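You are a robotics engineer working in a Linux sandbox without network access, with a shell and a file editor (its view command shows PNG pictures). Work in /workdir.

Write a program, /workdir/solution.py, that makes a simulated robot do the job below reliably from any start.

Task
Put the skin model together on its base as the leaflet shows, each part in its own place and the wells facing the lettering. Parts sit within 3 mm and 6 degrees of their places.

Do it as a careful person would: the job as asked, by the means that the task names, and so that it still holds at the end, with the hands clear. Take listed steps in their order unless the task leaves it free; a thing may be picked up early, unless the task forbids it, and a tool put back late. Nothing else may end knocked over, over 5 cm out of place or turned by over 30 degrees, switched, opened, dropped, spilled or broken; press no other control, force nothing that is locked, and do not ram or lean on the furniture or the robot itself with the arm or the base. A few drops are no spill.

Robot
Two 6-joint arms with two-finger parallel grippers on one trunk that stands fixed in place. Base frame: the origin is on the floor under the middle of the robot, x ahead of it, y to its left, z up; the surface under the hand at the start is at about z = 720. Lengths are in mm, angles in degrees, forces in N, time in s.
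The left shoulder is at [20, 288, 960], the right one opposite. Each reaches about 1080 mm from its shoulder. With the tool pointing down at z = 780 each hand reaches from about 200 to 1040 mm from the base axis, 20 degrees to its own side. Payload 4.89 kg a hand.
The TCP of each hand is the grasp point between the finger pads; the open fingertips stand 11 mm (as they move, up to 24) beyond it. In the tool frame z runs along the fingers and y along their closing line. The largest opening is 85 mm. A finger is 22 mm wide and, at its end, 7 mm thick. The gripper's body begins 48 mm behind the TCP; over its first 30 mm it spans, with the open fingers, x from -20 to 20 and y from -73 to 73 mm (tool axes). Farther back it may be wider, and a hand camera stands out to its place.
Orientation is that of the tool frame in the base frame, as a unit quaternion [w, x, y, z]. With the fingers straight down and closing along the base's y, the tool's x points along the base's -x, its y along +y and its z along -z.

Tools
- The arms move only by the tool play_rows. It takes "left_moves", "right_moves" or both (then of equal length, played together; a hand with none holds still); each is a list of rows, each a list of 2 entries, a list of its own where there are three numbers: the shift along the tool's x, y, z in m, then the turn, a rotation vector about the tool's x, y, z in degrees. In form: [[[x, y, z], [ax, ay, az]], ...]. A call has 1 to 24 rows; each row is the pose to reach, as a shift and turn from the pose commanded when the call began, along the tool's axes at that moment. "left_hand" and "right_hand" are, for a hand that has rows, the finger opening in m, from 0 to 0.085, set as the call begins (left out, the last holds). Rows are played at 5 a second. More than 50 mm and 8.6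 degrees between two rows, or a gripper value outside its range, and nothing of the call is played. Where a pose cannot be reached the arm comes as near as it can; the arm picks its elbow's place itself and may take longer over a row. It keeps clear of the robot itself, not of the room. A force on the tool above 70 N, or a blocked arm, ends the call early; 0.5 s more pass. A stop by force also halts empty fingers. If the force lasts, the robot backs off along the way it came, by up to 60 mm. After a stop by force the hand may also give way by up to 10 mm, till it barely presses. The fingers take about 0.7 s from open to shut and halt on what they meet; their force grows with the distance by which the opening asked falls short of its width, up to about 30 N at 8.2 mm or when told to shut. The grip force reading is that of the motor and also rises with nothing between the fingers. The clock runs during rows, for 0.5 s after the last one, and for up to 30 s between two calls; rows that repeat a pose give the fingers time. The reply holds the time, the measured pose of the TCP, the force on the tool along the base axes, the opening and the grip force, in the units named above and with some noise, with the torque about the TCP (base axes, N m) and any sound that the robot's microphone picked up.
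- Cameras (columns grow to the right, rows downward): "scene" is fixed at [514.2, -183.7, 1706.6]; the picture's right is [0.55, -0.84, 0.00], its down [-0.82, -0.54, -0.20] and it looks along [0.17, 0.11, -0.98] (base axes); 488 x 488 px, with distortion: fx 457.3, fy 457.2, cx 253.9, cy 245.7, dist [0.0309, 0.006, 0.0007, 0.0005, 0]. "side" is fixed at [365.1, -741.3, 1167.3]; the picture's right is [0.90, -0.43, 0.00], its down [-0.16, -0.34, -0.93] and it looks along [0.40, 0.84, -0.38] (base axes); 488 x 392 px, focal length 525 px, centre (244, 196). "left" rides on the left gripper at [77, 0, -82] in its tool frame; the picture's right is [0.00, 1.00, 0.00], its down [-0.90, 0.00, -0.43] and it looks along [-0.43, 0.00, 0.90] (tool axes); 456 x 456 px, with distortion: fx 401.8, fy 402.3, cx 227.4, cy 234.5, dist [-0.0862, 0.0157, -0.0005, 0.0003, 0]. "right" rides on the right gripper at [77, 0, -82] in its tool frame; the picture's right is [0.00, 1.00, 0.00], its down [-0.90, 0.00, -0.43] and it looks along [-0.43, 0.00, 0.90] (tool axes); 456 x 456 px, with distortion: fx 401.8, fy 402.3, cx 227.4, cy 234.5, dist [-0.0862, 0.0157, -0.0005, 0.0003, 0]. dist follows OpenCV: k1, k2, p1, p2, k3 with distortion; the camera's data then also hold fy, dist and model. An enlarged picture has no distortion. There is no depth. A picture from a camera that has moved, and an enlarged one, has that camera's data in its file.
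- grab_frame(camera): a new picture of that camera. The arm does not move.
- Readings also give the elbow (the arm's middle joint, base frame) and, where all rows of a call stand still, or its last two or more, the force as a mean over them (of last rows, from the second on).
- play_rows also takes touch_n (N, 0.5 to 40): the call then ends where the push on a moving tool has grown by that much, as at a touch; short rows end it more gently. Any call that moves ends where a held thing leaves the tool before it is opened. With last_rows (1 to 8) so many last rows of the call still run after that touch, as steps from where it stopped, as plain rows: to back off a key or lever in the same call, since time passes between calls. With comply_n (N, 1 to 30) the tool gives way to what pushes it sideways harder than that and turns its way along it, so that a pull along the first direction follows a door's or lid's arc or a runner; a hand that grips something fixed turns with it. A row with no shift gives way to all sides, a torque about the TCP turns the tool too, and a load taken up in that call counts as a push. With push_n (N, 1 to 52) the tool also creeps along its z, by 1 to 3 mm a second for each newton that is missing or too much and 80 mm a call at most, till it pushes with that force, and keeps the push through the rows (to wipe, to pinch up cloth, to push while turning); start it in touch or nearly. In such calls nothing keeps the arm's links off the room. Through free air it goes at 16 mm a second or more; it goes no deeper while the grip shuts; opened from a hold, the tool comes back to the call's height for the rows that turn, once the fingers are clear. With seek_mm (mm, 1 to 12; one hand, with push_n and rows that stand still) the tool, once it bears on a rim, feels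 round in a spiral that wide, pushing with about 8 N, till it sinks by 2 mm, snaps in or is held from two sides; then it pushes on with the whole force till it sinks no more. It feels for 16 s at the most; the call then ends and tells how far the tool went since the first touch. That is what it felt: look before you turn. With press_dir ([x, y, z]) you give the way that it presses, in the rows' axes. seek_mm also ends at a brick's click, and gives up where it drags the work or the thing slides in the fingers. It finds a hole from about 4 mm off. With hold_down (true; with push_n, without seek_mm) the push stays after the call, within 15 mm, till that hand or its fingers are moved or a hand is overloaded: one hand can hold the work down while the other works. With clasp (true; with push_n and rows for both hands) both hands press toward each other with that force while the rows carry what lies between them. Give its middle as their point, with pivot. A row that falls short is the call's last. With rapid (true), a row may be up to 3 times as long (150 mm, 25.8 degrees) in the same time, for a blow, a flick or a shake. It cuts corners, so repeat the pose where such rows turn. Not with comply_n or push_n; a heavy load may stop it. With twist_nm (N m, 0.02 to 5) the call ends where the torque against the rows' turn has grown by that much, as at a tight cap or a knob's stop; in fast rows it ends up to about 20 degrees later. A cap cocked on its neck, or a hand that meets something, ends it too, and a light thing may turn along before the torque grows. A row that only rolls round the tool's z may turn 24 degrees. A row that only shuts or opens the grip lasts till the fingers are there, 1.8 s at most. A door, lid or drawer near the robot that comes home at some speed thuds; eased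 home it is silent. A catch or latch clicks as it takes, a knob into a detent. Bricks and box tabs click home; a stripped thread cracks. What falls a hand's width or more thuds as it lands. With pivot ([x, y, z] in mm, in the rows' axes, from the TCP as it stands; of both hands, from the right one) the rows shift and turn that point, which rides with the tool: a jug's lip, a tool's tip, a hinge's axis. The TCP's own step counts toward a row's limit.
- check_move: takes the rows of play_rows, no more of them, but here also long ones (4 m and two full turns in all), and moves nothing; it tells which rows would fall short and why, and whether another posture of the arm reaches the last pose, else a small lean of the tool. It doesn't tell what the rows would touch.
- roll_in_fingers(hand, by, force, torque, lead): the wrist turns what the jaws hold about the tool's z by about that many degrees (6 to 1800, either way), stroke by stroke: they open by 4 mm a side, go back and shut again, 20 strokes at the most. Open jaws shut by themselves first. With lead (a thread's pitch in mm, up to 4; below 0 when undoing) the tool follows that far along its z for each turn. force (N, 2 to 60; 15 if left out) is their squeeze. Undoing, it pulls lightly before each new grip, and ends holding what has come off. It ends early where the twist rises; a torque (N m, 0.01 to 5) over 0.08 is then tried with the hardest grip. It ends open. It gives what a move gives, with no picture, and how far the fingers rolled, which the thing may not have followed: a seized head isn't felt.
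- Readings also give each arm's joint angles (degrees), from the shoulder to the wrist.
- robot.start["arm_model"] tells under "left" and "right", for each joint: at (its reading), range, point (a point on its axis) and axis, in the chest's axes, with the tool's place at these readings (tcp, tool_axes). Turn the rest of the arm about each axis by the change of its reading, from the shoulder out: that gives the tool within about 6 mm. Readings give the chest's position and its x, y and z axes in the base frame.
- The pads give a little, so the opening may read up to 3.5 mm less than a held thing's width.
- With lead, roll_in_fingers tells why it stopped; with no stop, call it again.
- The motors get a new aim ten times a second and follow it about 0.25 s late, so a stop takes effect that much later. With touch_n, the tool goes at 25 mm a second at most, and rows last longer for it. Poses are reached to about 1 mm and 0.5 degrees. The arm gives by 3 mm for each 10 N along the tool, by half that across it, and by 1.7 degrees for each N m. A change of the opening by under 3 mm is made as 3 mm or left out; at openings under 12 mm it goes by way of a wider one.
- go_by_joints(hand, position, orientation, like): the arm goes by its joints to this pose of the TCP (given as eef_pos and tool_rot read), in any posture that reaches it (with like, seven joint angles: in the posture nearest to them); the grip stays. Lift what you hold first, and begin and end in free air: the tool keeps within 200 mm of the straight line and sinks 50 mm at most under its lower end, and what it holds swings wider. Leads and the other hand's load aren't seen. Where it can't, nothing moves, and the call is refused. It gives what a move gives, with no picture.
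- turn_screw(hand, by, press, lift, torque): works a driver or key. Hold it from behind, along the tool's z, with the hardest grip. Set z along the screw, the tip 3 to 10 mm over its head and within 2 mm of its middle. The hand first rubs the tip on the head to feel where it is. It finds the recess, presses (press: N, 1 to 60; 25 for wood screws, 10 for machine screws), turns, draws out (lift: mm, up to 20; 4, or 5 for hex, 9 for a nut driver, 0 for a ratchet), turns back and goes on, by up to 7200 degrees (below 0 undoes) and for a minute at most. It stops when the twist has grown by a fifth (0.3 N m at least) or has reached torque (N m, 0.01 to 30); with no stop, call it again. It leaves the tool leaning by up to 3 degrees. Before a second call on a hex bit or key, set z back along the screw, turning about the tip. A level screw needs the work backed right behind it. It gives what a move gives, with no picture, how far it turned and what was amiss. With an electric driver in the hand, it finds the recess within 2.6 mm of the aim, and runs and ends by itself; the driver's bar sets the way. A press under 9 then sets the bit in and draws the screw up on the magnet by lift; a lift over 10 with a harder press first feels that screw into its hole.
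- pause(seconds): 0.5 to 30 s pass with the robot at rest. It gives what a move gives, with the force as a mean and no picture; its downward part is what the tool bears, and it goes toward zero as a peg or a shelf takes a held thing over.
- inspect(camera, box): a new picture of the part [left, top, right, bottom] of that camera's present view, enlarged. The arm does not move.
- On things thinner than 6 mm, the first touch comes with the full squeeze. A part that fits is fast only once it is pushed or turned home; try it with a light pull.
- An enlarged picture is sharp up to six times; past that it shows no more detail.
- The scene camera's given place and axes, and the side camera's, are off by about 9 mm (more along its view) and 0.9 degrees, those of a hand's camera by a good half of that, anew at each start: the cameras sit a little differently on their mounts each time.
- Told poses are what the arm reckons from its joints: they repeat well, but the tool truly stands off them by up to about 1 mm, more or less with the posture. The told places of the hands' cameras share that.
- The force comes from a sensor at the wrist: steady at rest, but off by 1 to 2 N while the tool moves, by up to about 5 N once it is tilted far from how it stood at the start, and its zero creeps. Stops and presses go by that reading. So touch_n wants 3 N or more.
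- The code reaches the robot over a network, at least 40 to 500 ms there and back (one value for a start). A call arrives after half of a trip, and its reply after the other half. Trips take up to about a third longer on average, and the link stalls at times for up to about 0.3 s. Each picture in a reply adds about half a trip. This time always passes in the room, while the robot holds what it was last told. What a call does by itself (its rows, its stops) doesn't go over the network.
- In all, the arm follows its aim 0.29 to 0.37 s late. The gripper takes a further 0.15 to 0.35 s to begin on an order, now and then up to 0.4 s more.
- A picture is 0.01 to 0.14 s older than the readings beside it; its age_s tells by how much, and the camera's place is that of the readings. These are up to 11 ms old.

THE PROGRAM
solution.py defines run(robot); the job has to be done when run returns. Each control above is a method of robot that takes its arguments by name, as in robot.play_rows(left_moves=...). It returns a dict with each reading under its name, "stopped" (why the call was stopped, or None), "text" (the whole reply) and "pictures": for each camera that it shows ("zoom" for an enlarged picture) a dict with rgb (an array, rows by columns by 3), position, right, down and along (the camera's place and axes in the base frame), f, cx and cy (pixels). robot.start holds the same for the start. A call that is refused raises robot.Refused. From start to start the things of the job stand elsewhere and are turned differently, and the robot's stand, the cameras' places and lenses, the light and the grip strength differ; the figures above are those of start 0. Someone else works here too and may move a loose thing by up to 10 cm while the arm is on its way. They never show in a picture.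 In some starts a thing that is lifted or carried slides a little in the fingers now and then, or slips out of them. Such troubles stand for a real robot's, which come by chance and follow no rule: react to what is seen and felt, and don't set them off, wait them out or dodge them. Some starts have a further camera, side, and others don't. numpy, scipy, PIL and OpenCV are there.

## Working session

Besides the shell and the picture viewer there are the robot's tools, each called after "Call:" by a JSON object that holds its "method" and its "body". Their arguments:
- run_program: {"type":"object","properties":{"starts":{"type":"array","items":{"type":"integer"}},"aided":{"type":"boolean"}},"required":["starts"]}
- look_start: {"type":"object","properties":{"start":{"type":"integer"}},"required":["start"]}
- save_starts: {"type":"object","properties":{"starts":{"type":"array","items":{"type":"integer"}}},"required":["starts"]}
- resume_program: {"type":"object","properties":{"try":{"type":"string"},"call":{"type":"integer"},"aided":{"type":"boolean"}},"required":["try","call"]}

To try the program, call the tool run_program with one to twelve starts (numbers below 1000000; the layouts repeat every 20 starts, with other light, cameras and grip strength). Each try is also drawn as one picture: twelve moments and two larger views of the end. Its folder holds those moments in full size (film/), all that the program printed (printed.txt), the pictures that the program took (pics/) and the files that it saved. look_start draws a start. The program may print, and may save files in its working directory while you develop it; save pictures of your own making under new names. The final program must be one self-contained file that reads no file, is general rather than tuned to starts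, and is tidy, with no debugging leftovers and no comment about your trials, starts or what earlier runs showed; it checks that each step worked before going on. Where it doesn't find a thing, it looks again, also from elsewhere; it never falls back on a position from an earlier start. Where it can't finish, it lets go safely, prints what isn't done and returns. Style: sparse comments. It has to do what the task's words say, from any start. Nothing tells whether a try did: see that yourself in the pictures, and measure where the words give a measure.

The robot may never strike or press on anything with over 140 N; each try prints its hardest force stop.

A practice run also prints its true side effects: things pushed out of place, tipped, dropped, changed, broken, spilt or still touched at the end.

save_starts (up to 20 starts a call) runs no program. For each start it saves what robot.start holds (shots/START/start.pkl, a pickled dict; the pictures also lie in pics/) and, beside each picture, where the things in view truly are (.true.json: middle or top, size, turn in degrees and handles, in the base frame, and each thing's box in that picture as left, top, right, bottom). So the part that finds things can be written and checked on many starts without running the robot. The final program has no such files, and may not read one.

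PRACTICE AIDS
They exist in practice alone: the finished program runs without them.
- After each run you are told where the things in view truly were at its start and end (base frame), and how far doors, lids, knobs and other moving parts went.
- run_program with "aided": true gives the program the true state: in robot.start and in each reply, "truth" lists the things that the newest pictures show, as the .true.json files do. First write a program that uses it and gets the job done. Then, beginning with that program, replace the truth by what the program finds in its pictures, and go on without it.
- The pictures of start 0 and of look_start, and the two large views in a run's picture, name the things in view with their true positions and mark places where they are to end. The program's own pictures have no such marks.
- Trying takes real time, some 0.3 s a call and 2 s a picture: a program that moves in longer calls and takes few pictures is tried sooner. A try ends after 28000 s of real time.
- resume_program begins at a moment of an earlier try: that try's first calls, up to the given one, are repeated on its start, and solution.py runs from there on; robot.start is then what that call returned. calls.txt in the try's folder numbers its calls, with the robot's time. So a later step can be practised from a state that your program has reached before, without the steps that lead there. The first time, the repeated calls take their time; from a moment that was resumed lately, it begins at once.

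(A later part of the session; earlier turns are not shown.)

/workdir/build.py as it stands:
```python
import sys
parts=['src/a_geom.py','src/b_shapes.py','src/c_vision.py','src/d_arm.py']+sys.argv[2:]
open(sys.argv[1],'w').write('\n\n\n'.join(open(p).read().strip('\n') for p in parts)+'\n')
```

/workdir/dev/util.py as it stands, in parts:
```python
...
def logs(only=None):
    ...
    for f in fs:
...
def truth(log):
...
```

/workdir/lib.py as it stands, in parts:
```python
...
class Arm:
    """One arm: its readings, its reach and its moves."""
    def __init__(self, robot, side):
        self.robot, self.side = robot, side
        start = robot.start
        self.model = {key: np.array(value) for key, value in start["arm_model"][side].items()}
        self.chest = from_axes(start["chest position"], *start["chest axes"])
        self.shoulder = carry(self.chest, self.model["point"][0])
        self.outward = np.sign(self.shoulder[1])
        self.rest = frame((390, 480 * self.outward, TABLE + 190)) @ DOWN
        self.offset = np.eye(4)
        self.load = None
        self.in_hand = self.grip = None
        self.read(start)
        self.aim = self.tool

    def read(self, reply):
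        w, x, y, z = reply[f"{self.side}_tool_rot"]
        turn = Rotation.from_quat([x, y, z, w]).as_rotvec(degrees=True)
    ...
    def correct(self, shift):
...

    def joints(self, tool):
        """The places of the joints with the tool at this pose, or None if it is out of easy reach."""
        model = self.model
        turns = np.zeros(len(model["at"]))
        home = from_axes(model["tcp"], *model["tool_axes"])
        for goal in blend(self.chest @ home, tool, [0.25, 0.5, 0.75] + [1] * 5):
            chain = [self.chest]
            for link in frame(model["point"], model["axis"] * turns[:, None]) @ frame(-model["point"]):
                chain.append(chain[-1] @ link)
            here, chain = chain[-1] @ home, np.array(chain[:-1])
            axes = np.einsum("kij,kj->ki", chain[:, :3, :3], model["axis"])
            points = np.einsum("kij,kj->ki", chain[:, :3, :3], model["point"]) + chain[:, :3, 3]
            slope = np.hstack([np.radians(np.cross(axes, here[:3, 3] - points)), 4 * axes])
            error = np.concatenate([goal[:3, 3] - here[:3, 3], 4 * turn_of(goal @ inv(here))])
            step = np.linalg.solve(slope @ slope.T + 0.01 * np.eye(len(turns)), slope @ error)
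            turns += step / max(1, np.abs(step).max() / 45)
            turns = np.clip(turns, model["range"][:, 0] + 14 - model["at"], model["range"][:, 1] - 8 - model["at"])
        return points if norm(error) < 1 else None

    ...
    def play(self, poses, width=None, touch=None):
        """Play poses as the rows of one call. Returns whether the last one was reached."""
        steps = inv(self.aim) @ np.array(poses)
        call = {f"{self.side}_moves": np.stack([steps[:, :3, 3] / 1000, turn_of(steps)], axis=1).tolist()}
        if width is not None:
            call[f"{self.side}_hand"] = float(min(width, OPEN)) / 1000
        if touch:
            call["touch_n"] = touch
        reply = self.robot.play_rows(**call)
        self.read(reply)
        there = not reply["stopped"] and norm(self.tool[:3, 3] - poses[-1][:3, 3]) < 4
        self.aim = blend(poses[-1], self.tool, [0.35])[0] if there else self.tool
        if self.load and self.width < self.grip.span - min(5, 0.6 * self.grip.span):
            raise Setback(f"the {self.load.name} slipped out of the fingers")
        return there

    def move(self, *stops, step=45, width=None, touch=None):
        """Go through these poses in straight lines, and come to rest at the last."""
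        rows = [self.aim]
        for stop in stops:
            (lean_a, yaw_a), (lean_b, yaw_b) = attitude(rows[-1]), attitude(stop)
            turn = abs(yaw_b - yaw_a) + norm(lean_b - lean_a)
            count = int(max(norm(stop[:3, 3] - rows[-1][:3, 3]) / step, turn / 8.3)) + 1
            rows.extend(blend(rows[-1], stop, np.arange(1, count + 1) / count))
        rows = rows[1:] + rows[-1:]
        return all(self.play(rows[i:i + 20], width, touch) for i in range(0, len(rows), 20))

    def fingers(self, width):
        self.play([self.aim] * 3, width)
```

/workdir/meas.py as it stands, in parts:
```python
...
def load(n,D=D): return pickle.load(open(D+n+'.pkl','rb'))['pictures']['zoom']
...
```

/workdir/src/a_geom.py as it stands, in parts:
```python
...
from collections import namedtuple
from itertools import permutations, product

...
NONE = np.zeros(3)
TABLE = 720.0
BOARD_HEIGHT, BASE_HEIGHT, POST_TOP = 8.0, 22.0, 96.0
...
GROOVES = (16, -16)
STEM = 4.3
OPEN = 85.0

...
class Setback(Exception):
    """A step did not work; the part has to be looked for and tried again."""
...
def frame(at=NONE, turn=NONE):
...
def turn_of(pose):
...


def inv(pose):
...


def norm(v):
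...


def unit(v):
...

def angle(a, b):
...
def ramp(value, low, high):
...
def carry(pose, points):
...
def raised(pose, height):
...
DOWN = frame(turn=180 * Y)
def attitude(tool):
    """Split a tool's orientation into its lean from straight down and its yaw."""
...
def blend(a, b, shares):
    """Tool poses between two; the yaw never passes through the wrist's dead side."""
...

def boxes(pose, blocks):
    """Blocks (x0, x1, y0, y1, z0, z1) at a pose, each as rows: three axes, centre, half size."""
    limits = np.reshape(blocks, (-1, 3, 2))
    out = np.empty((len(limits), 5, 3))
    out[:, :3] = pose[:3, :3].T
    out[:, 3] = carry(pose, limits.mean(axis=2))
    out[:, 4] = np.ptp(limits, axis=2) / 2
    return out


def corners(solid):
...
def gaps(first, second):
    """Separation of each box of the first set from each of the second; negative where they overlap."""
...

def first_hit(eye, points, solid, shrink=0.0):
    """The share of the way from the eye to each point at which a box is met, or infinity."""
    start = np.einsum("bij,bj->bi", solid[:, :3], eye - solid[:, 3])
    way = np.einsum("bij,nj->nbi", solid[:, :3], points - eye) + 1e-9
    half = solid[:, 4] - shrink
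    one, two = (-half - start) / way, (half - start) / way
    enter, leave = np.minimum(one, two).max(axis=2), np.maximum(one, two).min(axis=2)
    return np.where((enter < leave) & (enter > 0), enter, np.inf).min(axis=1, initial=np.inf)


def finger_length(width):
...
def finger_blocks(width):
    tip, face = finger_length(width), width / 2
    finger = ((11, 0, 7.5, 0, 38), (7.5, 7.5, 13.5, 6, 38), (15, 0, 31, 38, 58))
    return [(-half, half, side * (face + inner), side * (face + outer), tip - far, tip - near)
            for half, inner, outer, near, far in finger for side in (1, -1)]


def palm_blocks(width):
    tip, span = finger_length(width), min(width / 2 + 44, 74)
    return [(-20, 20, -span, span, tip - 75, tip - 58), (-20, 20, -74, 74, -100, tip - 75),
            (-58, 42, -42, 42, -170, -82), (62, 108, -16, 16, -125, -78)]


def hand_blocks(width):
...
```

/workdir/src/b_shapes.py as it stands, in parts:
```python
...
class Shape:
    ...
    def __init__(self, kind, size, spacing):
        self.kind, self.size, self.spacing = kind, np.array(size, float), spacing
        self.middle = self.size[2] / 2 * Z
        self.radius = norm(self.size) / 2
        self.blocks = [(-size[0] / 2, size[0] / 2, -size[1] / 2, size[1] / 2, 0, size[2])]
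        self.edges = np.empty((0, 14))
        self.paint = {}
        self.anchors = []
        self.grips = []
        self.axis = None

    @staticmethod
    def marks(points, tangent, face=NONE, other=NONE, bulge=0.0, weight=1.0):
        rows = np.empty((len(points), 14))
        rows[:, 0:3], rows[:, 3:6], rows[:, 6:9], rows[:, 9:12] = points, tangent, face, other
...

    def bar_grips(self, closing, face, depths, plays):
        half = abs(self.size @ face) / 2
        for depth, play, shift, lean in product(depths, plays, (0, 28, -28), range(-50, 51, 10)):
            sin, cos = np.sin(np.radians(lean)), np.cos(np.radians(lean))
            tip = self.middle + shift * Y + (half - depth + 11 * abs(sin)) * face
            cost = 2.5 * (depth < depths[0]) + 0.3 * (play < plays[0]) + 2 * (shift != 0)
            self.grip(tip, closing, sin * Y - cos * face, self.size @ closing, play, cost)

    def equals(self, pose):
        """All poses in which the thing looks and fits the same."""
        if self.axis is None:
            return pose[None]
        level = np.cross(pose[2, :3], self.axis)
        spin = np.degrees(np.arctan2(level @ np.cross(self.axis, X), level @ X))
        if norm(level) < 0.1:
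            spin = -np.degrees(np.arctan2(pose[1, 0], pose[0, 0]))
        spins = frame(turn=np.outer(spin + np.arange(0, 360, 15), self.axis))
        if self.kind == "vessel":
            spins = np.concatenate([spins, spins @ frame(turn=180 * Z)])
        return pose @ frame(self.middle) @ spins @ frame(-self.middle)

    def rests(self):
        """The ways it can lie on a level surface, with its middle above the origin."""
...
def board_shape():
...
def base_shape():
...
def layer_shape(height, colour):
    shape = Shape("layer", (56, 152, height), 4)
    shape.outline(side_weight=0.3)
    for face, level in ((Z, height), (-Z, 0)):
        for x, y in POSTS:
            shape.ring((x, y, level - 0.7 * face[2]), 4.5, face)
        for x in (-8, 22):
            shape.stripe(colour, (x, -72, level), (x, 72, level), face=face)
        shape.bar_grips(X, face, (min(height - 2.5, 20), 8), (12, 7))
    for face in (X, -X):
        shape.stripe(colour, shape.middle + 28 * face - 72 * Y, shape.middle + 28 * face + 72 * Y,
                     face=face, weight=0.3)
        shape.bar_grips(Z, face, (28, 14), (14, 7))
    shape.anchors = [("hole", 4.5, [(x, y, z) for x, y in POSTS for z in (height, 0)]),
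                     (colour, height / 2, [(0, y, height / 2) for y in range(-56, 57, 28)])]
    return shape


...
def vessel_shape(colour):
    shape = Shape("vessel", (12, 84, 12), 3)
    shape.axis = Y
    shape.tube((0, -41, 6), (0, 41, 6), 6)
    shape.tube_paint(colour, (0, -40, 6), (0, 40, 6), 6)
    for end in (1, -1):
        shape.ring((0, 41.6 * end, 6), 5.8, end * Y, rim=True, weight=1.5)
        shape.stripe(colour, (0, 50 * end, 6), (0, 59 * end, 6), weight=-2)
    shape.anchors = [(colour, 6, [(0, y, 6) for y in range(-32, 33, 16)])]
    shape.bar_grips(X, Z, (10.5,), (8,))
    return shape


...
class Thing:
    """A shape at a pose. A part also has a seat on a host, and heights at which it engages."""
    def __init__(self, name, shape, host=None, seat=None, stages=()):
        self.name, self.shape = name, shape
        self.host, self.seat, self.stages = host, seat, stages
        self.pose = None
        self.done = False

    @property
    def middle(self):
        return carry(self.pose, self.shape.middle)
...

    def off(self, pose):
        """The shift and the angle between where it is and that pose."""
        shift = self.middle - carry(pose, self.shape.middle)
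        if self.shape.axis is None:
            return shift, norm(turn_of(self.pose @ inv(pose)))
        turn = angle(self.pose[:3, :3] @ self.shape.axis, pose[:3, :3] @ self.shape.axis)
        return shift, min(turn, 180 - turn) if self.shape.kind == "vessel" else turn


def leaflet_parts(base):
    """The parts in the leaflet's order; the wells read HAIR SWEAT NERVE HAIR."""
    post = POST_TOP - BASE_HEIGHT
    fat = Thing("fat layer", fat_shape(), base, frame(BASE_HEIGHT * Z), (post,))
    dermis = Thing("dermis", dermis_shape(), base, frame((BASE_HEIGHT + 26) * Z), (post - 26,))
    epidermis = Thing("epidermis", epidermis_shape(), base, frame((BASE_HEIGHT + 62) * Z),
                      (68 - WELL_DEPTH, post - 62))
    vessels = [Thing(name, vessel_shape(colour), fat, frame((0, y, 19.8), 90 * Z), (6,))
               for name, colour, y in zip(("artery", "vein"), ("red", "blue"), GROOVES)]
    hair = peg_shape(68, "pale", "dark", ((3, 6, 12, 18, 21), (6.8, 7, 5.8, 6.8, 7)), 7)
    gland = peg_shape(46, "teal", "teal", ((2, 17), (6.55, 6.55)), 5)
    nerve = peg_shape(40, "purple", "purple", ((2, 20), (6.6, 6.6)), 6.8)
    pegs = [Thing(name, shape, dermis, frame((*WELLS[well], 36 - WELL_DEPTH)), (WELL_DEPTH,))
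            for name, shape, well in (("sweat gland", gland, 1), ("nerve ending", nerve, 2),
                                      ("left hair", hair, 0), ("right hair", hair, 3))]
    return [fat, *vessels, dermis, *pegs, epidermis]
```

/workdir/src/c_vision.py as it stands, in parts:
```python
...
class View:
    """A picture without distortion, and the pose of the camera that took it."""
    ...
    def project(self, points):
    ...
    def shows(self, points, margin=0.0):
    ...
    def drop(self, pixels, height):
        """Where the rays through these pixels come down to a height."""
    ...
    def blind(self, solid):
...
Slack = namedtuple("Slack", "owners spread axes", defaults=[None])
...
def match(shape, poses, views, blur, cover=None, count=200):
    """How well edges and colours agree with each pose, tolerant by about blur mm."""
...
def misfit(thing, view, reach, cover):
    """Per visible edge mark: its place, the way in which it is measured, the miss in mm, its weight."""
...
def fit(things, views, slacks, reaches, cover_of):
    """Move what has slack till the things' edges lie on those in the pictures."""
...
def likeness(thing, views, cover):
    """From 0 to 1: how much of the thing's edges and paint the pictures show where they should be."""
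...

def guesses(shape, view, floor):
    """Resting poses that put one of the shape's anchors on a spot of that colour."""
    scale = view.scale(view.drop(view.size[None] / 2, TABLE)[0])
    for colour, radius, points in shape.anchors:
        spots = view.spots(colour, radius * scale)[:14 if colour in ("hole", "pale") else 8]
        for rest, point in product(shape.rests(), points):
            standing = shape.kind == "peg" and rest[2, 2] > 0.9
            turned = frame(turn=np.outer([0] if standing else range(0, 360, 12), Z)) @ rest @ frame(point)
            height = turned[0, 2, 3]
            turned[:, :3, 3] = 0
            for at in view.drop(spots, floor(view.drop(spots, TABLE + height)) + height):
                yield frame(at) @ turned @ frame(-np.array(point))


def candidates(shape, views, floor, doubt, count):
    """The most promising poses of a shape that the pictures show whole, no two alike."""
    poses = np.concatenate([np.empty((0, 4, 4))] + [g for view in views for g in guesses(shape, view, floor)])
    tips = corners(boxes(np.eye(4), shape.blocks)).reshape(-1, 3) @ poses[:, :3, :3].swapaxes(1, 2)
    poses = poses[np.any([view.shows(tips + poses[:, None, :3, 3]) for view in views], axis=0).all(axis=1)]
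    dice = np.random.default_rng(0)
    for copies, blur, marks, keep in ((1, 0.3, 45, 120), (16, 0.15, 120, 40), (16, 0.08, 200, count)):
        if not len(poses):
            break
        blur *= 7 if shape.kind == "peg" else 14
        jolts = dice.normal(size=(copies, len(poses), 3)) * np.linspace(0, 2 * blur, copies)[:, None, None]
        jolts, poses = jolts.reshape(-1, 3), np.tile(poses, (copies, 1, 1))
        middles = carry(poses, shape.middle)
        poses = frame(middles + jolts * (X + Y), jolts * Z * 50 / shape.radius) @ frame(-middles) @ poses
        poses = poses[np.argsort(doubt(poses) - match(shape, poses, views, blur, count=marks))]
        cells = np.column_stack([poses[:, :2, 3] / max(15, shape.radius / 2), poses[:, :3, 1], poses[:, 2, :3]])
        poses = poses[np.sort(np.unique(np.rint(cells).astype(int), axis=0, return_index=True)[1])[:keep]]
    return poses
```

```bash
cd /workdir && python3 - <<'E'
p='src/c_vision.py'; s=open(p).read()
old=s[s.index('def guesses('):s.index('def candidates(')]
new='''def guesses(shape, view, floor):
    """Resting poses that put one of the shape's anchors on a spot of that colour."""
    scale = view.scale(view.drop(view.size[None] / 2, TABLE)[0])
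    for colour, radius, points in shape.anchors:
        spots = view.spots(colour, radius * scale)[:14 if colour in ("hole", "pale") else 7]
        for rest, point in product(shape.rests(), points):
            upright = rest[2, 2] > 0.9
            step = {"peg": 360, "layer": 5}.get(shape.kind, 10) if upright else 12
            turned = frame(turn=np.outer(range(0, 360, step), Z)) @ rest @ frame(point)
            height = turned[0, 2, 3]
            turned[:, :3, 3] = 0
            if height > 1:
                for at in view.drop(spots, floor(view.drop(spots, TABLE + height)) + height):
                    yield frame(at) @ turned @ frame(-np.array(point))


'''
s=s.replace(old,new)
s=s.replace("(1, 0.3, 45, 120), (16, 0.15, 120, 40)","(1, 0.3, 50, 160), (16, 0.15, 120, 40)")
s+='''

class Camera:
    """A fixed camera or that of a hand, with the correction found for its mount."""

    def __init__(self, robot, name, arm=None):
        self.robot, self.name, self.arm = robot, name, arm
        self.lens = View(robot.start["pictures"][name])
        self.mount = inv(arm.tool) @ self.lens.told if arm else self.lens.told
        self.fix = np.eye(4)

    def aimed(self, tool):
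        self.lens.pose = tool @ self.mount @ self.fix
        return self.lens

    def vantage(self, target, yaw, tilt, distance):
        """The tool's pose from which the target is in the middle of the picture."""
        tool = frame(turn=yaw * Z) @ frame(turn=-tilt * Y) @ DOWN
        return frame(target - carry(self.aimed(tool).pose, distance * Z)) @ tool

    def look(self, points=None):
        """A picture of the smallest square that holds these points."""
        lens = self.aimed(self.arm.tool if self.arm else np.eye(4))
        low, high = np.zeros(2), lens.size
        if points is not None:
            pixels = np.clip(lens.project(np.reshape(points, (-1, 3))), low, high)
            low, high = pixels.min(axis=0), pixels.max(axis=0)
        side = int(np.clip((high - low).max(), lens.size.min() / 6, lens.size.min()))
        left, top = np.clip((low + high - side) / 2, 0, lens.size - side).astype(int).tolist()
        view = View(self.robot.inspect(camera=self.name, box=[left, top, left + side, top + side])["pictures"]["zoom"])
        if self.arm:
            view.told = self.arm.offset @ view.told
            self.arm.tool = view.told @ inv(self.mount)
        view.pose = view.told @ self.fix
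        return view
'''
open(p,'w').write(s)

p='src/a_geom.py'; s=open(p).read()
s=s.replace("finger = ((11, 0, 7.5, 0, 38), (7.5, 7.5, 13.5, 6, 38), (15, 0, 31, 38, 58))","finger = ((11, 0, 7.5, 0, 38), (7.5, 7.5, 13.5, 6, 38), (15, 0, 31, 38, 58), (20, -8, 12, 42, 58))")
s=s.replace('''    tip, span = finger_length(width), min(width / 2 + 44, 74)
    return [(-20, 20, -span, span, tip - 75, tip - 58), (-20, 20, -74, 74, -100, tip - 75),''','''    tip, links, knuckles = finger_length(width), min(width / 2 + 44, 74), min(width / 6 + 65, 74)
    return [(-20, 20, -links, links, tip - 75, tip - 58), (-20, 20, -knuckles, knuckles, -100, tip - 75),''')
s=s.replace('''def first_hit(''','''def clearance(solid, obstacles):
    """The least gap between two sets of boxes, up to 40."""
    points, others = corners(solid).reshape(-1, 3), corners(obstacles)
    apart = np.maximum(others.min(axis=1) - points.max(axis=0), points.min(axis=0) - others.max(axis=1))
    return gaps(solid, obstacles[apart.max(axis=1) < 40]).min(initial=40)


def first_hit(''')
open(p,'w').write(s)

p='src/b_shapes.py'; s=open(p).read()
old=s[s.index('    def bar_grips('):s.index('    def equals(')]
new='''    def bar_grips(self, depths, plays, shifts):
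        for depth, play, shift, lean in product(depths, plays, shifts, range(-30, 31, 10)):
            sin, cos = np.sin(np.radians(lean)), np.cos(np.radians(lean))
            tip = shift * Y + (self.size[2] - depth + 11 * abs(sin)) * Z
            cost = 2.5 * (depth < depths[0]) + 0.3 * (play < plays[0]) + (shift / 20) ** 2
            self.grip(tip, X, sin * Y - cos * Z, self.size[0], play, cost)

'''
s=s.replace(old,new)
s=s.replace("        shape.bar_grips(X, face, (min(height - 2.5, 20), 8), (12, 7))\n","")
s=s.replace("        shape.bar_grips(Z, face, (28, 14), (14, 7))\n","    shape.bar_grips((min(height - 3, 20), 9), (12, 7), (0, 14, -14, 28, -28))\n")
s=s.replace("shape.bar_grips(X, Z, (10.5,), (8,))","shape.bar_grips((10,), (8,), (0, 20, -20, 42, -42))")
old=s[s.index('    def off(self'):s.index('def leaflet_parts')]
new='''    def surroundings(self, margin):
        return corners(self.solid + np.outer((0, 0, 0, 0, margin), X + Y + Z))

    def nearest(self, pose):
        """Of all poses that equal this one, that which takes the least turn to reach."""
        if self.shape.axis is None:
            return pose
        now, wanted = self.pose[:3, :3] @ self.shape.axis, pose[:3, :3] @ self.shape.axis
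        if self.shape.kind == "vessel" and now @ wanted < 0:
            wanted = -wanted
        turn = unit(np.cross(now, wanted)) * angle(now, wanted)
        return frame(carry(pose, self.shape.middle), turn) @ frame(-self.middle) @ self.pose

    def off(self, pose):
        """The shift and the angle between where it is and that pose."""
        return self.middle - carry(pose, self.shape.middle), norm(turn_of(self.pose @ inv(self.nearest(pose))))

    def seated(self):
        if self.host.host and not self.host.done:
            return False
        shift, turn = self.off(self.goal)
        return norm(shift) < 2.2 and turn < 4.5


'''
s=s.replace(old,new)
s=s.replace('''        self.pose = None
        self.done = False
''','''        self.pose = None
        self.done = False
        self.mistaken = []
        self.blocked = []
''')
open(p,'w').write(s)

p='src/d_arm.py'; s=open(p).read()
s=s.replace('''        self.aim = self.tool

''','''        self.aim = self.tool
        self.camera = Camera(robot, side, self)

''',1)
s=s.replace('''        if self.load and self.width < self.grip.span - min(5, 0.6 * self.grip.span):
            raise Setback(f"the {self.load.name} slipped out of the fingers")
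''','''        if self.load and self.width < self.grip.span - min(5, 0.85 * self.grip.span):
            lost, self.load = self.load, None
            raise Setback(f"the {lost.name} slipped out of the fingers")
''')
s=s.replace('''        """The places of the joints with the tool at this pose, or None if it is out of easy reach."""''','''        """Whether the joints can bring the tool to this pose, well inside their ranges."""''').replace("def joints(self","def reaches(self").replace("return points if norm(error) < 1 else None","return norm(error) < 1")
open(p,'w').write(s)
E
cat > src/e_bench.py <<'E'
# Finding things

class Bench:
    """What is known of the things on the table, and the looking and travelling that it takes."""

    def __init__(self, robot):
        self.arms = [Arm(robot, side) for side in ("left", "right")]
        self.scene = Camera(robot, "scene")
        self.base, self.board = Thing("base", base_shape()), Thing("board", board_shape())
        self.parts = leaflet_parts(self.base)

    @property
    def table(self):
        return TABLE if self.base.pose is None else self.base.pose[2, 3] - BOARD_HEIGHT

    def other(self, arm):
        return self.arms[arm is self.arms[0]]

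    def cover(self, but=None):
        things = [thing for thing in (self.base, self.board, *self.parts) if thing is not but]
        return np.concatenate([np.empty((0, 5, 3))] + [thing.solid for thing in things if thing.pose is not None])

    def obstacles(self, but=None):
        room = [boxes(frame(self.table * Z), [(0, 2000, -2000, 2000, -50, 0)])]
        if self.board.pose is not None:
            room.append(boxes(self.board.pose @ frame(LEAFLET_FOOT * X, LEAFLET_LEAN * Y), [LEAFLET]))
        return np.concatenate([self.cover(but), *room])

    def beyond_board(self, points):
        return (np.abs(carry(inv(self.board.pose), points)) - self.board.shape.size / 2)[..., :2].max(axis=-1)

    def floor(self, points):
        """The height of what a loose thing at each of these places would lie on."""
        level = np.full(len(points), self.table)
        for thing in (self.board, self.base, *(p for p in self.parts if p.done and p.shape.kind == "layer")):
            over = np.all((np.abs(carry(inv(thing.pose), points)) < thing.shape.size / 2)[:, :2], axis=1)
            level[over] = thing.pose[2, 3] + thing.shape.size[2]
        return level

    def look(self, camera, points=None):
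        view = camera.look(points)
        for arm in self.arms:
            view.blind(boxes(arm.tool, (finger_blocks if arm is camera.arm else hand_blocks)(arm.width)))
        return view

    def headroom(self, solid, obstacles):
        """Clearance from all that is known and, off the board, from what else may lie there."""
        points = corners(solid).reshape(-1, 3)
        if self.board.pose is not None:
            points = points[self.beyond_board(points) > 30]
        return min(clearance(solid, obstacles), points[:, 2].min(initial=np.inf) - self.table - CLUTTER_HEIGHT)

    def go(self, arm, goal, width=None):
        """Rise as far as needed, cross over and come down at the goal."""
        helper = self.other(arm)
        obstacles = np.concatenate([self.obstacles(arm.load), helper.solid(helper.tool)])
        for height in min(arm.aim[2, 3], goal[2, 3]) + np.arange(0, 260, 20):
            a, b = (raised(pose, max(0, height - pose[2, 3])) for pose in (arm.aim, goal))
            across = frame(b[:3, 3] - a[:3, 3])
            for way in ([a, b], [a, across @ a, b], [a, inv(across) @ b, b]):
                poses = [pose for leg in zip(way, way[1:]) for pose in between(*leg, 12)]
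                if (all(self.headroom(arm.solid(pose), obstacles) > 7 for pose in poses)
                        and all(arm.reaches(pose) for pose in poses[4::4])):
                    if not arm.move(*way, goal, width=width):
                        raise Setback(f"the {arm.side} arm was stopped on its way")
                    return
        raise Setback(f"the {arm.side} arm finds no free way")

    def park(self, arm):
        if norm(arm.tool[:3, 3] - arm.rest[:3, 3]) > 20:
            self.go(arm, arm.rest)

    def find_base(self):
        grid = np.array(list(product(range(450, 1000, 16), range(-400, 401, 16), range(-60, 91, 30))))
        poses = frame(grid * (X + Y) + (TABLE + BOARD_HEIGHT) * Z, grid * Z)
        for camera in (self.scene, *(arm.camera for arm in self.arms)):
            for arm in self.arms:
                self.park(arm)
            if camera.arm:
                self.go(camera.arm, camera.vantage(np.array([700, 100 * camera.arm.outward, TABLE]), 0, 0, 500))
            view = self.look(camera)
            shown = poses[view.shows(poses[:, :3, 3], -60)]
            self.base.pose = shown[np.argmax(match(self.base.shape, shown, [view], 8, count=60))]
            if settle(self.base, [view], (12, 12, 8, 0.5, 0.5, 12), self.cover) > 0.65:
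                return
            self.base.pose = None
        raise Setback("the base is not to be seen")

    def calibrate(self, arm):
        """Find how the camera sits on the hand from views all round the base. Returns the base's pose."""
        base, views = self.base, []
        for yaw, tilt, distance in ((0, 0, 330), (45, 20, 260), (90, 0, 215), (-45, 20, 260), (-90, 0, 215)):
            self.go(arm, arm.camera.vantage(carry(base.pose, 26 * Z), yaw * arm.outward, tilt, distance), OPEN)
            views.append(self.look(arm.camera, base.surroundings(20)))
            if len(views) == 1:
                settle(base, views, (15, 15, 10, 1, 1, 3), self.cover)
            slacks = [Slack(views, (8, 8, 8, 1, 1, 1)), Slack([base], (20, 20, 20, 1, 1, 3), frame(base.middle))]
            fit([base], views, slacks, (14, 10, 7, 4, 2.5, 1.5, 1, 0.8), self.cover)
            arm.camera.fix = inv(views[0].told) @ views[0].pose
        if min(likeness(base, [view], self.cover(base)) for view in views) < 0.65:
            arm.camera.fix = np.eye(4)
            raise Setback(f"the views of the {arm.side} camera do not agree")
        self.park(arm)
        return frame(base.pose[:3, 3], turn_of(base.pose) * Z)

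    def prepare(self):
        """Bring the three cameras and both arms to agree on where the base is."""
        base, board = self.base, self.board
        board.pose = None
        self.find_base()
        rough = base.pose
        poses = np.array([self.calibrate(arm) for arm in self.arms])
        agreed = frame(poses[:, :3, 3].mean(axis=0), turn_of(poses).mean(axis=0))
        for arm, pose in zip(self.arms, poses):
            arm.correct(agreed[:3, 3] - pose[:3, 3])
        base.pose = rough
        view = self.look(self.scene, base.surroundings(60))
        if settle(base, [view], (12, 12, 8, 0.5, 0.5, 2), self.cover) > 0.6:
            self.scene.fix = inv(view.told) @ frame(agreed[:3, 3] - base.pose[:3, 3]) @ view.pose
        base.pose = agreed
        board.pose = agreed @ frame((BOARD_AHEAD, 0, -BOARD_HEIGHT))
        views = self.tiles(1)
        slacks = [Slack(views, (10, 10, 10, 1, 1, 1)), Slack([board], (2, 2, 0.1, 0.01, 0.01, 0.2), board.pose)]
        fit([base, board], views, slacks, (10, 7, 5, 3, 2, 1.2), self.cover)
        self.scene.fix = inv(views[0].told) @ views[0].pose
        self.locate(views)

    def tiles(self, spread):
        """Scene pictures of the board and, with a spread over one, of more table round it."""
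        places = spread * np.array(list(product((-150, 80), (-250, 0, 250), [0])))
        tile = spread * np.array([(-120, 120, -135, 135, 0, 30)])
        return [self.look(self.scene, corners(boxes(self.board.pose @ frame(at), tile))) for at in places]

    def doubt(self, part, poses):
        """What speaks against these poses before any picture is asked."""
        middles = carry(poses, part.shape.middle)
        doubt = 0.2 * ramp(self.beyond_board(middles), 60, 220)
        if part.shape.kind != "vessel":
            doubt += 0.08 * (poses[..., 2, 2] < 0.7)
        for place in part.mistaken:
            doubt += 0.12 * (norm(middles - place) < 15)
        for thing in self.parts:
            if thing is not part and thing.pose is not None and thing.shape.kind == part.shape.kind:
                inside = np.abs(carry(inv(thing.pose), middles) - thing.shape.middle) < thing.shape.size / 2 + 3
                doubt += inside.all(axis=-1)
        return doubt

    def search(self, part, views):
        """Look for a part all over these pictures; its pose is None if it is not there."""
        shape, results = part.shape, [(shape.least, None)]

        def weigh(poses):
            for part.pose in poses:
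                score = settle(part, views, (3, 3, 2, 1, 1, 4), self.cover)
                results.append((score - self.doubt(part, part.pose), part.pose))
            part.pose = max(results, key=lambda result: result[0])[1]

        seats = [p.goal for p in self.parts if p.host is part.host and p.host.done and not p.done]
        weigh([*candidates(shape, views, self.floor, partial(self.doubt, part), 6), *seats])
        if part.pose is not None and shape.kind == "layer":
            flips = frame(shape.middle, 180 * np.eye(3)) @ frame(-shape.middle)
            weigh(part.pose @ flips)

    def locate(self, views):
        """Check on the loose parts, and search for those that are not where they were."""
        loose = [part for part in self.parts if not part.done]
        for part in loose:
            if part.pose is not None and settle(part, views, (1, 1, 1, 0.3, 0.3, 1), self.cover) < part.shape.least + 0.1:
                part.pose = None
        for part in loose:
            if part.pose is None:
                self.search(part, views)

    def find(self, part):
        """Look for a part from above, then farther out, then with the hands' cameras."""
        for arm in self.arms:
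            self.park(arm)
        for spread in (1, 1.6):
            self.locate(self.tiles(spread))
            if part.pose is not None:
                return
        for (x, y, yaw), arm in product(((-60, 30, -45), (70, 80, -45), (-100, 220, 0), (-250, 100, 0)), self.arms):
            self.park(self.other(arm))
            target = carry(self.board.pose, (x, y * arm.outward, 20))
            self.go(arm, arm.camera.vantage(target, yaw * arm.outward, 10, 320), OPEN)
            self.search(part, [self.look(arm.camera)])
            if part.pose is not None:
                return
        raise Setback(f"the {part.name} is not to be seen")

    def best_vantage(self, arm, part, options, avoid=None, unlike=()):
        """Of these (yaw, tilt, distance), the free and reachable one that shows the part best."""
        points, cover = carry(part.pose, part.shape.edges[::5, :3]), self.cover(part)
        ranked = []
        for order, option in enumerate(options):
            tool = arm.camera.vantage(part.middle, *option)
            eye = arm.camera.aimed(tool).eye
            hidden = np.mean(first_hit(eye, points, cover, shrink=0.8) < 1)
            alike = sum(ramp(angle(unit(eye - part.middle), unit(view.eye - part.middle)), 45, 10) for view in unlike)
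            ranked.append((hidden + alike + 0.015 * order, order, tool))
        for _, _, tool in sorted(ranked):
            solid = boxes(tool, hand_blocks(OPEN))
            if (self.headroom(solid, self.obstacles()) > 12 and arm.reaches(tool)
                    and (avoid is None or clearance(solid, avoid) > 35)):
                return tool
        return None

    def examine(self, part):
        """Measure a part where it lies, from two sides."""
        arm = min(self.arms, key=lambda arm: norm(arm.shoulder - part.middle))
        self.park(self.other(arm))
        near = 165 + 1.2 * part.shape.radius
        options = [(yaw * arm.outward, tilt, distance) for distance, tilt, yaw
                   in product((near, near + 70), (15, 0, 30), (0, -40, -80, 40, 80))]
        views, place = [], part.middle
        for _ in range(2):
            tool = self.best_vantage(arm, part, options, unlike=views)
            if tool is None:
                raise Setback(f"the {part.name} cannot be looked at")
            self.go(arm, tool, OPEN)
            views.append(self.look(arm.camera, part.surroundings(16)))
            guess = part.pose
            for spread in ((4, 4, 4, 2, 2, 4), (10, 10, 12, 15, 15, 15)):
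                part.pose = guess
                if settle(part, views, spread, self.cover) > part.shape.least:
                    break
            else:
                part.mistaken.append(place)
                raise Setback(f"the {part.name} is not where it was seen")
E
cat > src/f_job.py <<'E'
# The job

Plan = namedtuple("Plan", "cost arm grip held goal")


class Job(Bench):
    """Takes the parts one by one to their seats."""

    def stance(self, arm, part, poses, grip, obstacles, costs, limit):
        """The cheapest of these poses of a part at which the hand can use the grip, and its cost."""
        tools = poses @ grip.pose
        lean, yaw = attitude(tools)
        costs = costs + (norm(lean) / 30) ** 2 + ((yaw + 30 * arm.outward) / 200) ** 2 + 8 * np.abs(tools[:, 2, 1])
        costs[(norm(lean) > 53) | (np.abs(yaw) > 135)] = np.inf
        for tool in part.blocked:
            costs += 3 * (norm(tools[:, :3, 3] - tool[:3, 3]) < 12) * (np.abs(tools[:, :3, 1] @ tool[:3, 1]) > 0.8)
        best = None
        for index in np.argsort(costs):
            if costs[index] >= limit:
                break
            hand = np.concatenate([boxes(raised(tools[index], up), hand_blocks(grip.opening)) for up in (0, 20, 45)])
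            room = clearance(hand, obstacles)
            cost = costs[index] + 3 * ramp(room, 2.8, 1) + ramp(room, 10, 1)
            if room > 1 and cost < limit and arm.reaches(tools[index]):
                limit, best = cost, poses[index]
        return limit, best

    def plan(self, part, start, goals, costs=0.0, limit=14.0):
        """The best arm and grip to take a part from one pose to any of some others, or None."""
        obstacles, starts, best = self.obstacles(part), part.shape.equals(start), None
        nearest = min(norm(arm.shoulder - start[:3, 3]) for arm in self.arms)
        for grip, arm in product(sorted(part.shape.grips, key=lambda grip: grip.cost), self.arms):
            cost = grip.cost + (norm(arm.shoulder - start[:3, 3]) - nearest) / 100
            taking, held = self.stance(arm, part, starts, grip, obstacles, cost, limit)
            if held is not None:
                total, goal = self.stance(arm, part, goals, grip, obstacles, taking + costs(goals @ grip.pose), limit)
                if goal is not None:
                    limit, best = total, Plan(total, arm, grip, held, goal)
        return best

    def plan_to_seat(self, part, start, limit=14.0):
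        def costs(tools):
            if part.shape.kind != "peg":
                return 0.0
            # Upright and with the jaws' flat side to the front, where the other hand watches from.
            return 3 * np.abs(tools[:, :3, 1] @ self.base.pose[:3, 1]) + 99 * (tools[:, 2, 2] > -0.93)

        return self.plan(part, start, part.shape.equals(raised(part.goal, part.shape.drop)), costs, limit)

    def plan_to_spot(self, part):
        """A plan to put a part on a free spot, on its feet if that can be done."""
        shape, obstacles = part.shape, self.obstacles(part)
        grid = carry(self.board.pose, list(product(range(-280, 121, 40), range(-160, 161, 40), [0])))
        grid[:, 2] = self.floor(grid)
        half = shape.radius + 25
        spots = [at for at in grid if at[2] < self.table + BOARD_HEIGHT + 1 and norm(at - part.middle) > 30
                 and clearance(boxes(frame(at), [(-half, half, -half, half, 3, 120)]), obstacles) > 1
                 and abs(self.beyond_board(at)) > shape.radius]
        spots.sort(key=lambda at: norm(at - part.middle) + 0.5 * at[0])
        for rest, yaws in zip(shape.rests(), (range(0, 360, 30), (-90,))):
            for at in spots[:4]:
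                goals = frame(at, np.outer(yaws, Z)) @ rest
                goals = goals if len(goals) > 1 else shape.equals(goals[0])
                plan = self.plan(part, part.pose, goals, lambda tools: 0.0, 20)
                if plan:
                    return plan
        return None

    def shove(self, part):
        """Push a hemmed-in part by its end till the fingers have room. Returns whether that could be done."""
        size, obstacles, best = part.shape.size, self.obstacles(part), None
        limit = 14.0
        for travel, end in product(range(30, 121, 10), (1, -1)):
            swept = (-size[0] / 2, size[0] / 2, *sorted((0, -end * (size[1] / 2 + travel + 4))), 3, size[2])
            if clearance(boxes(part.pose, [swept]), obstacles) < 0:
                continue
            way = -end * travel * unit(part.pose[:3, 1] * (X + Y))
            plan = self.plan_to_seat(part, frame(way - 3 * unit(way)) @ part.pose, limit - travel / 100)
            if not plan:
                continue
            tip = carry(part.pose, (0, end * (size[1] / 2 + 19), 4))
            facing = np.degrees(np.arctan2(way[1], way[0]))
            for arm, turn, tilt in product(self.arms, range(0, 360, 90), (0, 8, -8)):
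                yaw = (facing + turn + 180) % 360 - 180
                tool = frame(tip, tilt * Y) @ frame(turn=yaw * Z) @ DOWN @ frame(-finger_length(0) * Z)
                last = frame(way + (12 if turn % 180 else 8) * unit(way)) @ tool
                room = min(clearance(boxes(raised(pose, 0), hand_blocks(0)[4:]), obstacles)
                           for pose in between(tool, last, 15))
                cost = plan.cost + travel / 100 + abs(tilt) / 30 + 0.5 * (turn % 180 == 0) + 2 * ramp(room, 10, 3)
                cost += 0.2 * (arm is not plan.arm)
                if (cost < limit and abs(yaw) < 135 and room > 3 and clearance(boxes(tool, hand_blocks(0)), obstacles) > 1
                        and arm.reaches(tool) and arm.reaches(last)):
                    limit, best = cost, (arm, tool, last)
        if best:
            arm, tool, last = best
            self.park(self.other(arm))
            self.approach(arm, tool, 0)
            if not arm.move(tool, step=5, touch=4):
                raise Setback(f"something is in the way beside the {part.name}")
            arm.move(last, step=5, touch=10)
            arm.move(frame(5 * unit(tool[:3, 3] - last[:3, 3])) @ arm.aim)
        return bool(best)

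    def approach(self, arm, tool, width):
        """Bring the hand to the lowest point straight above this pose at which it is well clear."""
        obstacles = self.obstacles()
        for up in range(15, 150, 5):
            if all(self.headroom(boxes(raised(tool, up), hand_blocks(w)), obstacles) > 9 for w in (width, arm.width)):
                break
        self.go(arm, raised(tool, up), width)

    def take(self, part, plan):
        arm, grip = plan.arm, plan.grip
        self.park(self.other(arm))
        part.pose = plan.held
        self.approach(arm, part.pose @ grip.pose, OPEN)
        view = self.look(arm.camera, part.surroundings(8))
        if settle(part, [view], (1.5, 1.5, 0.1, 0.1, 0.1, 1), self.cover) < part.shape.least - 0.1:
            raise Setback(f"the {part.name} is no longer where it was")
        tool = part.pose @ grip.pose
        arm.move(raised(tool, arm.aim[2, 3] - tool[2, 3]), width=grip.opening)
        arm.fingers(grip.opening)
        if not arm.move(tool, step=5, touch=4) and norm(arm.tool[:3, 3] - tool[:3, 3]) > 1.5:
            part.blocked.append(tool)
            raise Setback(f"the fingers met something on their way to the {part.name}")
        arm.fingers(0)
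        if not -min(4, 0.85 * grip.span) < arm.width - grip.span < 2.5:
            arm.fingers(max(grip.opening, arm.width + 8))
            raise Setback(f"the fingers did not close on the {part.name}")
        held = inv(arm.tool) @ part.pose
        squeezed = frame((held @ grip.pose)[:3, 3] * (X + Z), turn_of(held @ grip.pose) * Y)
        arm.load, arm.grip, arm.in_hand = part, grip, squeezed @ inv(grip.pose)
        arm.move(raised(arm.aim, 14), step=7)

    def built(self):
        return [self.base] + [part for part in self.parts if part.done]

    def sight(self, part, arms):
        """Pictures of a part at the model, each lined up with what is already built."""
        points = np.concatenate([part.surroundings(8), corners(boxes(part.goal, [(-30, 30, -35, 35, 0, 30)]))])
        views = [self.look(arm.camera, points) for arm in arms]
        for arm, view in zip(arms, views):
            owners = [view]
            if arm.load:
                part.pose = arm.tool @ arm.in_hand
                owners.append(part)
            slack = Slack(owners, (0.6, 0.6, 0.6, 0.12, 0.12, 0.12), view.pose)
            wide = part.solid + np.outer((0, 0, 0, 0, 3), X + Y + Z)
            fit(self.built(), [view], [slack], (2, 1.2, 0.8), lambda thing: np.concatenate([self.cover(thing), wide]))
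        return views

    def check_load(self, arm, views):
        """Measure how the part sits in the fingers now."""
        part = arm.load
        guess = part.pose
        pads = guess @ inv(arm.in_hand) @ frame((finger_length(arm.width) - 6) * Z)
        results = []
        for spread in ((3, 0.4, 3, 1, 4, 1), (8, 0.6, 8, 2, 18, 2)):
            part.pose = guess
            results.append((settle(part, views, spread, self.cover, pads), part.pose))
            if results[-1][0] > part.shape.least + 0.15:
                break
        score, part.pose = max(results, key=lambda result: result[0])
        if score < part.shape.least - 0.1:
            raise Setback(f"the {part.name} does not sit in the fingers as it should")
        arm.in_hand = arm.in_hand @ inv(guess) @ part.pose

    def insert(self, arm, goal):
        """Lower the held part into its seat while the other hand's camera watches."""
        part, helper = arm.load, self.other(arm)
        entry = part.stages[0]
        self.go(arm, raised(goal, entry + 14) @ inv(arm.in_hand))
        busy = np.concatenate([arm.solid(raised(arm.aim, -down)) for down in np.linspace(-40, entry + 14, 5)])
        options = [(yaw * helper.outward, tilt, distance) for distance, tilt, yaw
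                   in product((290, 340, 400), (42, 30), (-50, -65) if part.shape.kind == "vessel" else (-20, -40))]
        post = self.best_vantage(helper, part, options, avoid=busy)
        arms = [arm] if post is None else [arm, helper]
        if post is not None:
            self.go(helper, raised(post, -entry / 3), OPEN)
        nudges = iter(0.9 * np.array([NONE, X, -X, Y, -Y]))
        nudge, aligned = NONE, False
        for _ in range(16):
            self.check_load(arm, self.sight(part, arms))
            shift, turn = part.off(part.goal)
            seated = frame(nudge) @ part.nearest(part.goal) @ inv(part.pose) @ arm.tool
            height = shift[2]
            if not aligned and height > entry + 1:
                arm.move(raised(seated, max(height, entry + 6)), raised(seated, entry + 3), step=10)
                height, aligned = entry + 3, True
                if norm(shift[:2]) > 2 or turn > 2:
                    continue
            depth = max([stage - 9 for stage in part.stages if 24 < stage < height + 5], default=-1.5)
            free = arm.move(raised(seated, height - 1), raised(seated, depth), step=4, touch=5)
            left = arm.tool[2, 3] - seated[2, 3]
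            if left < part.shape.drop + 1.5:
                self.release(arm)
                return arms
            if not free:
                nudge, aligned = next(nudges, None), False
                if nudge is None:
                    break
                arm.move(raised(arm.aim, 4))
        raise Setback(f"the {part.name} does not go into its place")

    def release(self, arm):
        arm.load = None
        arm.fingers(arm.grip.opening)
        arm.move(raised(arm.aim, 12), step=6)
        arm.move(raised(arm.aim, 48))

    def confirm(self, part, arms):
        """Check that a part which was just let go sits in its place."""
        arms[0].fingers(OPEN)
        part.pose = part.nearest(part.goal)
        score = settle(part, self.sight(part, arms), (2, 2, 2, 2, 2, 2), self.cover)
        for arm in arms[1:]:
            self.park(arm)
        part.done = score > part.shape.least and part.seated()

    def put_down(self, arm, goal):
        part = arm.load
        above = goal @ inv(arm.in_hand)
        while self.headroom(arm.solid(above), self.obstacles(part)) < 9:
            above = raised(above, 5)
        self.go(arm, above)
        arm.move(raised(goal, -6) @ inv(arm.in_hand), step=4, touch=3)
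        self.release(arm)

    def advance(self, part):
        """One step with a part: seat it, or else make it easier to take."""
        if part.pose is None:
            self.find(part)
        self.examine(part)
        if part.seated():
            part.done = True
            return
        plan = self.plan_to_seat(part, part.pose)
        if plan:
            self.take(part, plan)
            self.confirm(part, self.insert(plan.arm, plan.goal))
        elif part.shape.kind == "peg" or not self.shove(part):
            plan = self.plan_to_spot(part)
            if not plan:
                raise Setback(f"there is no way to take the {part.name}")
            self.take(part, plan)
            self.put_down(plan.arm, plan.goal)

    def clear_hands(self):
        """Lay down what is held and take both hands away."""
        for arm in sorted(self.arms, key=lambda arm: arm.tool[0, 3]):
            if arm.load:
                self.put_down(arm, arm.origin)
            self.park(arm)

    def assemble(self):
        self.prepare()
        for part in self.parts:
            for _ in range(8):
                try:
                    self.advance(part)
                except Setback as setback:
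                    print(setback)
                    if not any(arm.load for arm in self.arms):
                        part.pose = None
                    self.clear_hands()
                if part.done:
                    break
            else:
                return


def run(robot):
    job = Job(robot)
    try:
        job.assemble()
        job.clear_hands()
    except Setback as setback:
        print(setback)
    missing = [part.name for part in job.parts if not part.done]
    print("Not in place: " + ", ".join(missing) if missing else "The skin model is put together.")
E
python3 - <<'E'
p='/workdir/src/a_geom.py'; s=open(p).read()
s=s.replace("from itertools","from functools import partial\nfrom itertools")
s=s.replace("STEM = 4.3\n","BOARD_AHEAD = 60.0\nLEAFLET_FOOT, LEAFLET_LEAN, LEAFLET = 177.0, 25.0, (0, 30, -215, 215, 0, 300)\nCLUTTER_HEIGHT = 62.0\nSTEM = 4.3\n")
s=s.replace('''def boxes(''','''def between(a, b, step):
    """Evenly spaced tool poses from one to the other, both included."""
    (lean_a, yaw_a), (lean_b, yaw_b) = attitude(a), attitude(b)
    turn = abs(yaw_b - yaw_a) + norm(lean_b - lean_a)
    return blend(a, b, np.linspace(0, 1, int(max(norm(b[:3, 3] - a[:3, 3]) / step, turn / 8.3)) + 2))


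def boxes(''',1)
open(p,'w').write(s)
p='/workdir/src/d_arm.py'; s=open(p).read()
old=s[s.index("        for stop in stops:"):s.index("        rows = rows[1:]")]
s=s.replace(old,'''        for stop in stops:
            if not np.allclose(stop, rows[-1]):
                rows.extend(between(rows[-1], stop, step)[1:])
''')
s=s.replace("self.in_hand = self.grip = None","self.in_hand = self.grip = self.origin = None")
s=s.replace('''        self.play([self.aim] * 3, width)
''','''        """Set the opening and wait till the fingers are there or stand still."""
        self.play([self.aim] * 2, width)
        for _ in range(3):
            before = self.width
            if abs(before - width) < 2:
                break
            self.play([self.aim])
            if abs(self.width - before) < 0.5:
                break
''')
open(p,'w').write(s)
p='/workdir/src/f_job.py'; s=open(p).read()
s=s.replace("arm.load, arm.grip, arm.in_hand = part, grip, squeezed @ inv(grip.pose)","arm.load, arm.grip, arm.origin, arm.in_hand = part, grip, part.pose, squeezed @ inv(grip.pose)")
open(p,'w').write(s)
p='/workdir/src/b_shapes.py'; s=open(p).read()
s=s.replace('''        self.axis = None

''','''        self.axis = None
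        self.least = {"layer": 0.68, "vessel": 0.62}.get(kind, 0.5)
        self.drop = {"vessel": 6.5, "peg": 2.0}.get(kind, 0.0)

''',1)
open(p,'w').write(s)
E
cat > dev/debug.py <<'E'


# ---- practice-only instrumentation
import pickle, sys, time, traceback, os
np.set_printoptions(precision=1, suppress=True, linewidth=200)
class _D: t = 0; n = 0; truth = {}; k = 0; out = None; pics = True; dir = '.'
def _log(*a):
    print(f'[{_D.n} {_D.t:.0f}s]', *a, file=_D.out, flush=True)
_N = {'fat layer': 'fat layer', 'dermis': 'dermis layer', 'epidermis': 'epidermis layer', 'artery': 'model artery', 'vein': 'model vein', 'sweat gland': 'sweat gland', 'nerve ending': 'nerve ending', 'left hair': 'hair follicle', 'right hair': 'hair follicle'}
class _Rec:
    def __init__(s, robot):
        s.r = robot; s.start = robot.start; s.Refused = robot.Refused; s.calls = [('start', {}, dict(robot.start))]
    def __getattr__(s, name):
        def call(**kw):
            r = getattr(s.r, name)(**kw); s.calls.append((name, kw, dict(r))); _D.n += 1; _D.t = r.get('t', _D.t)
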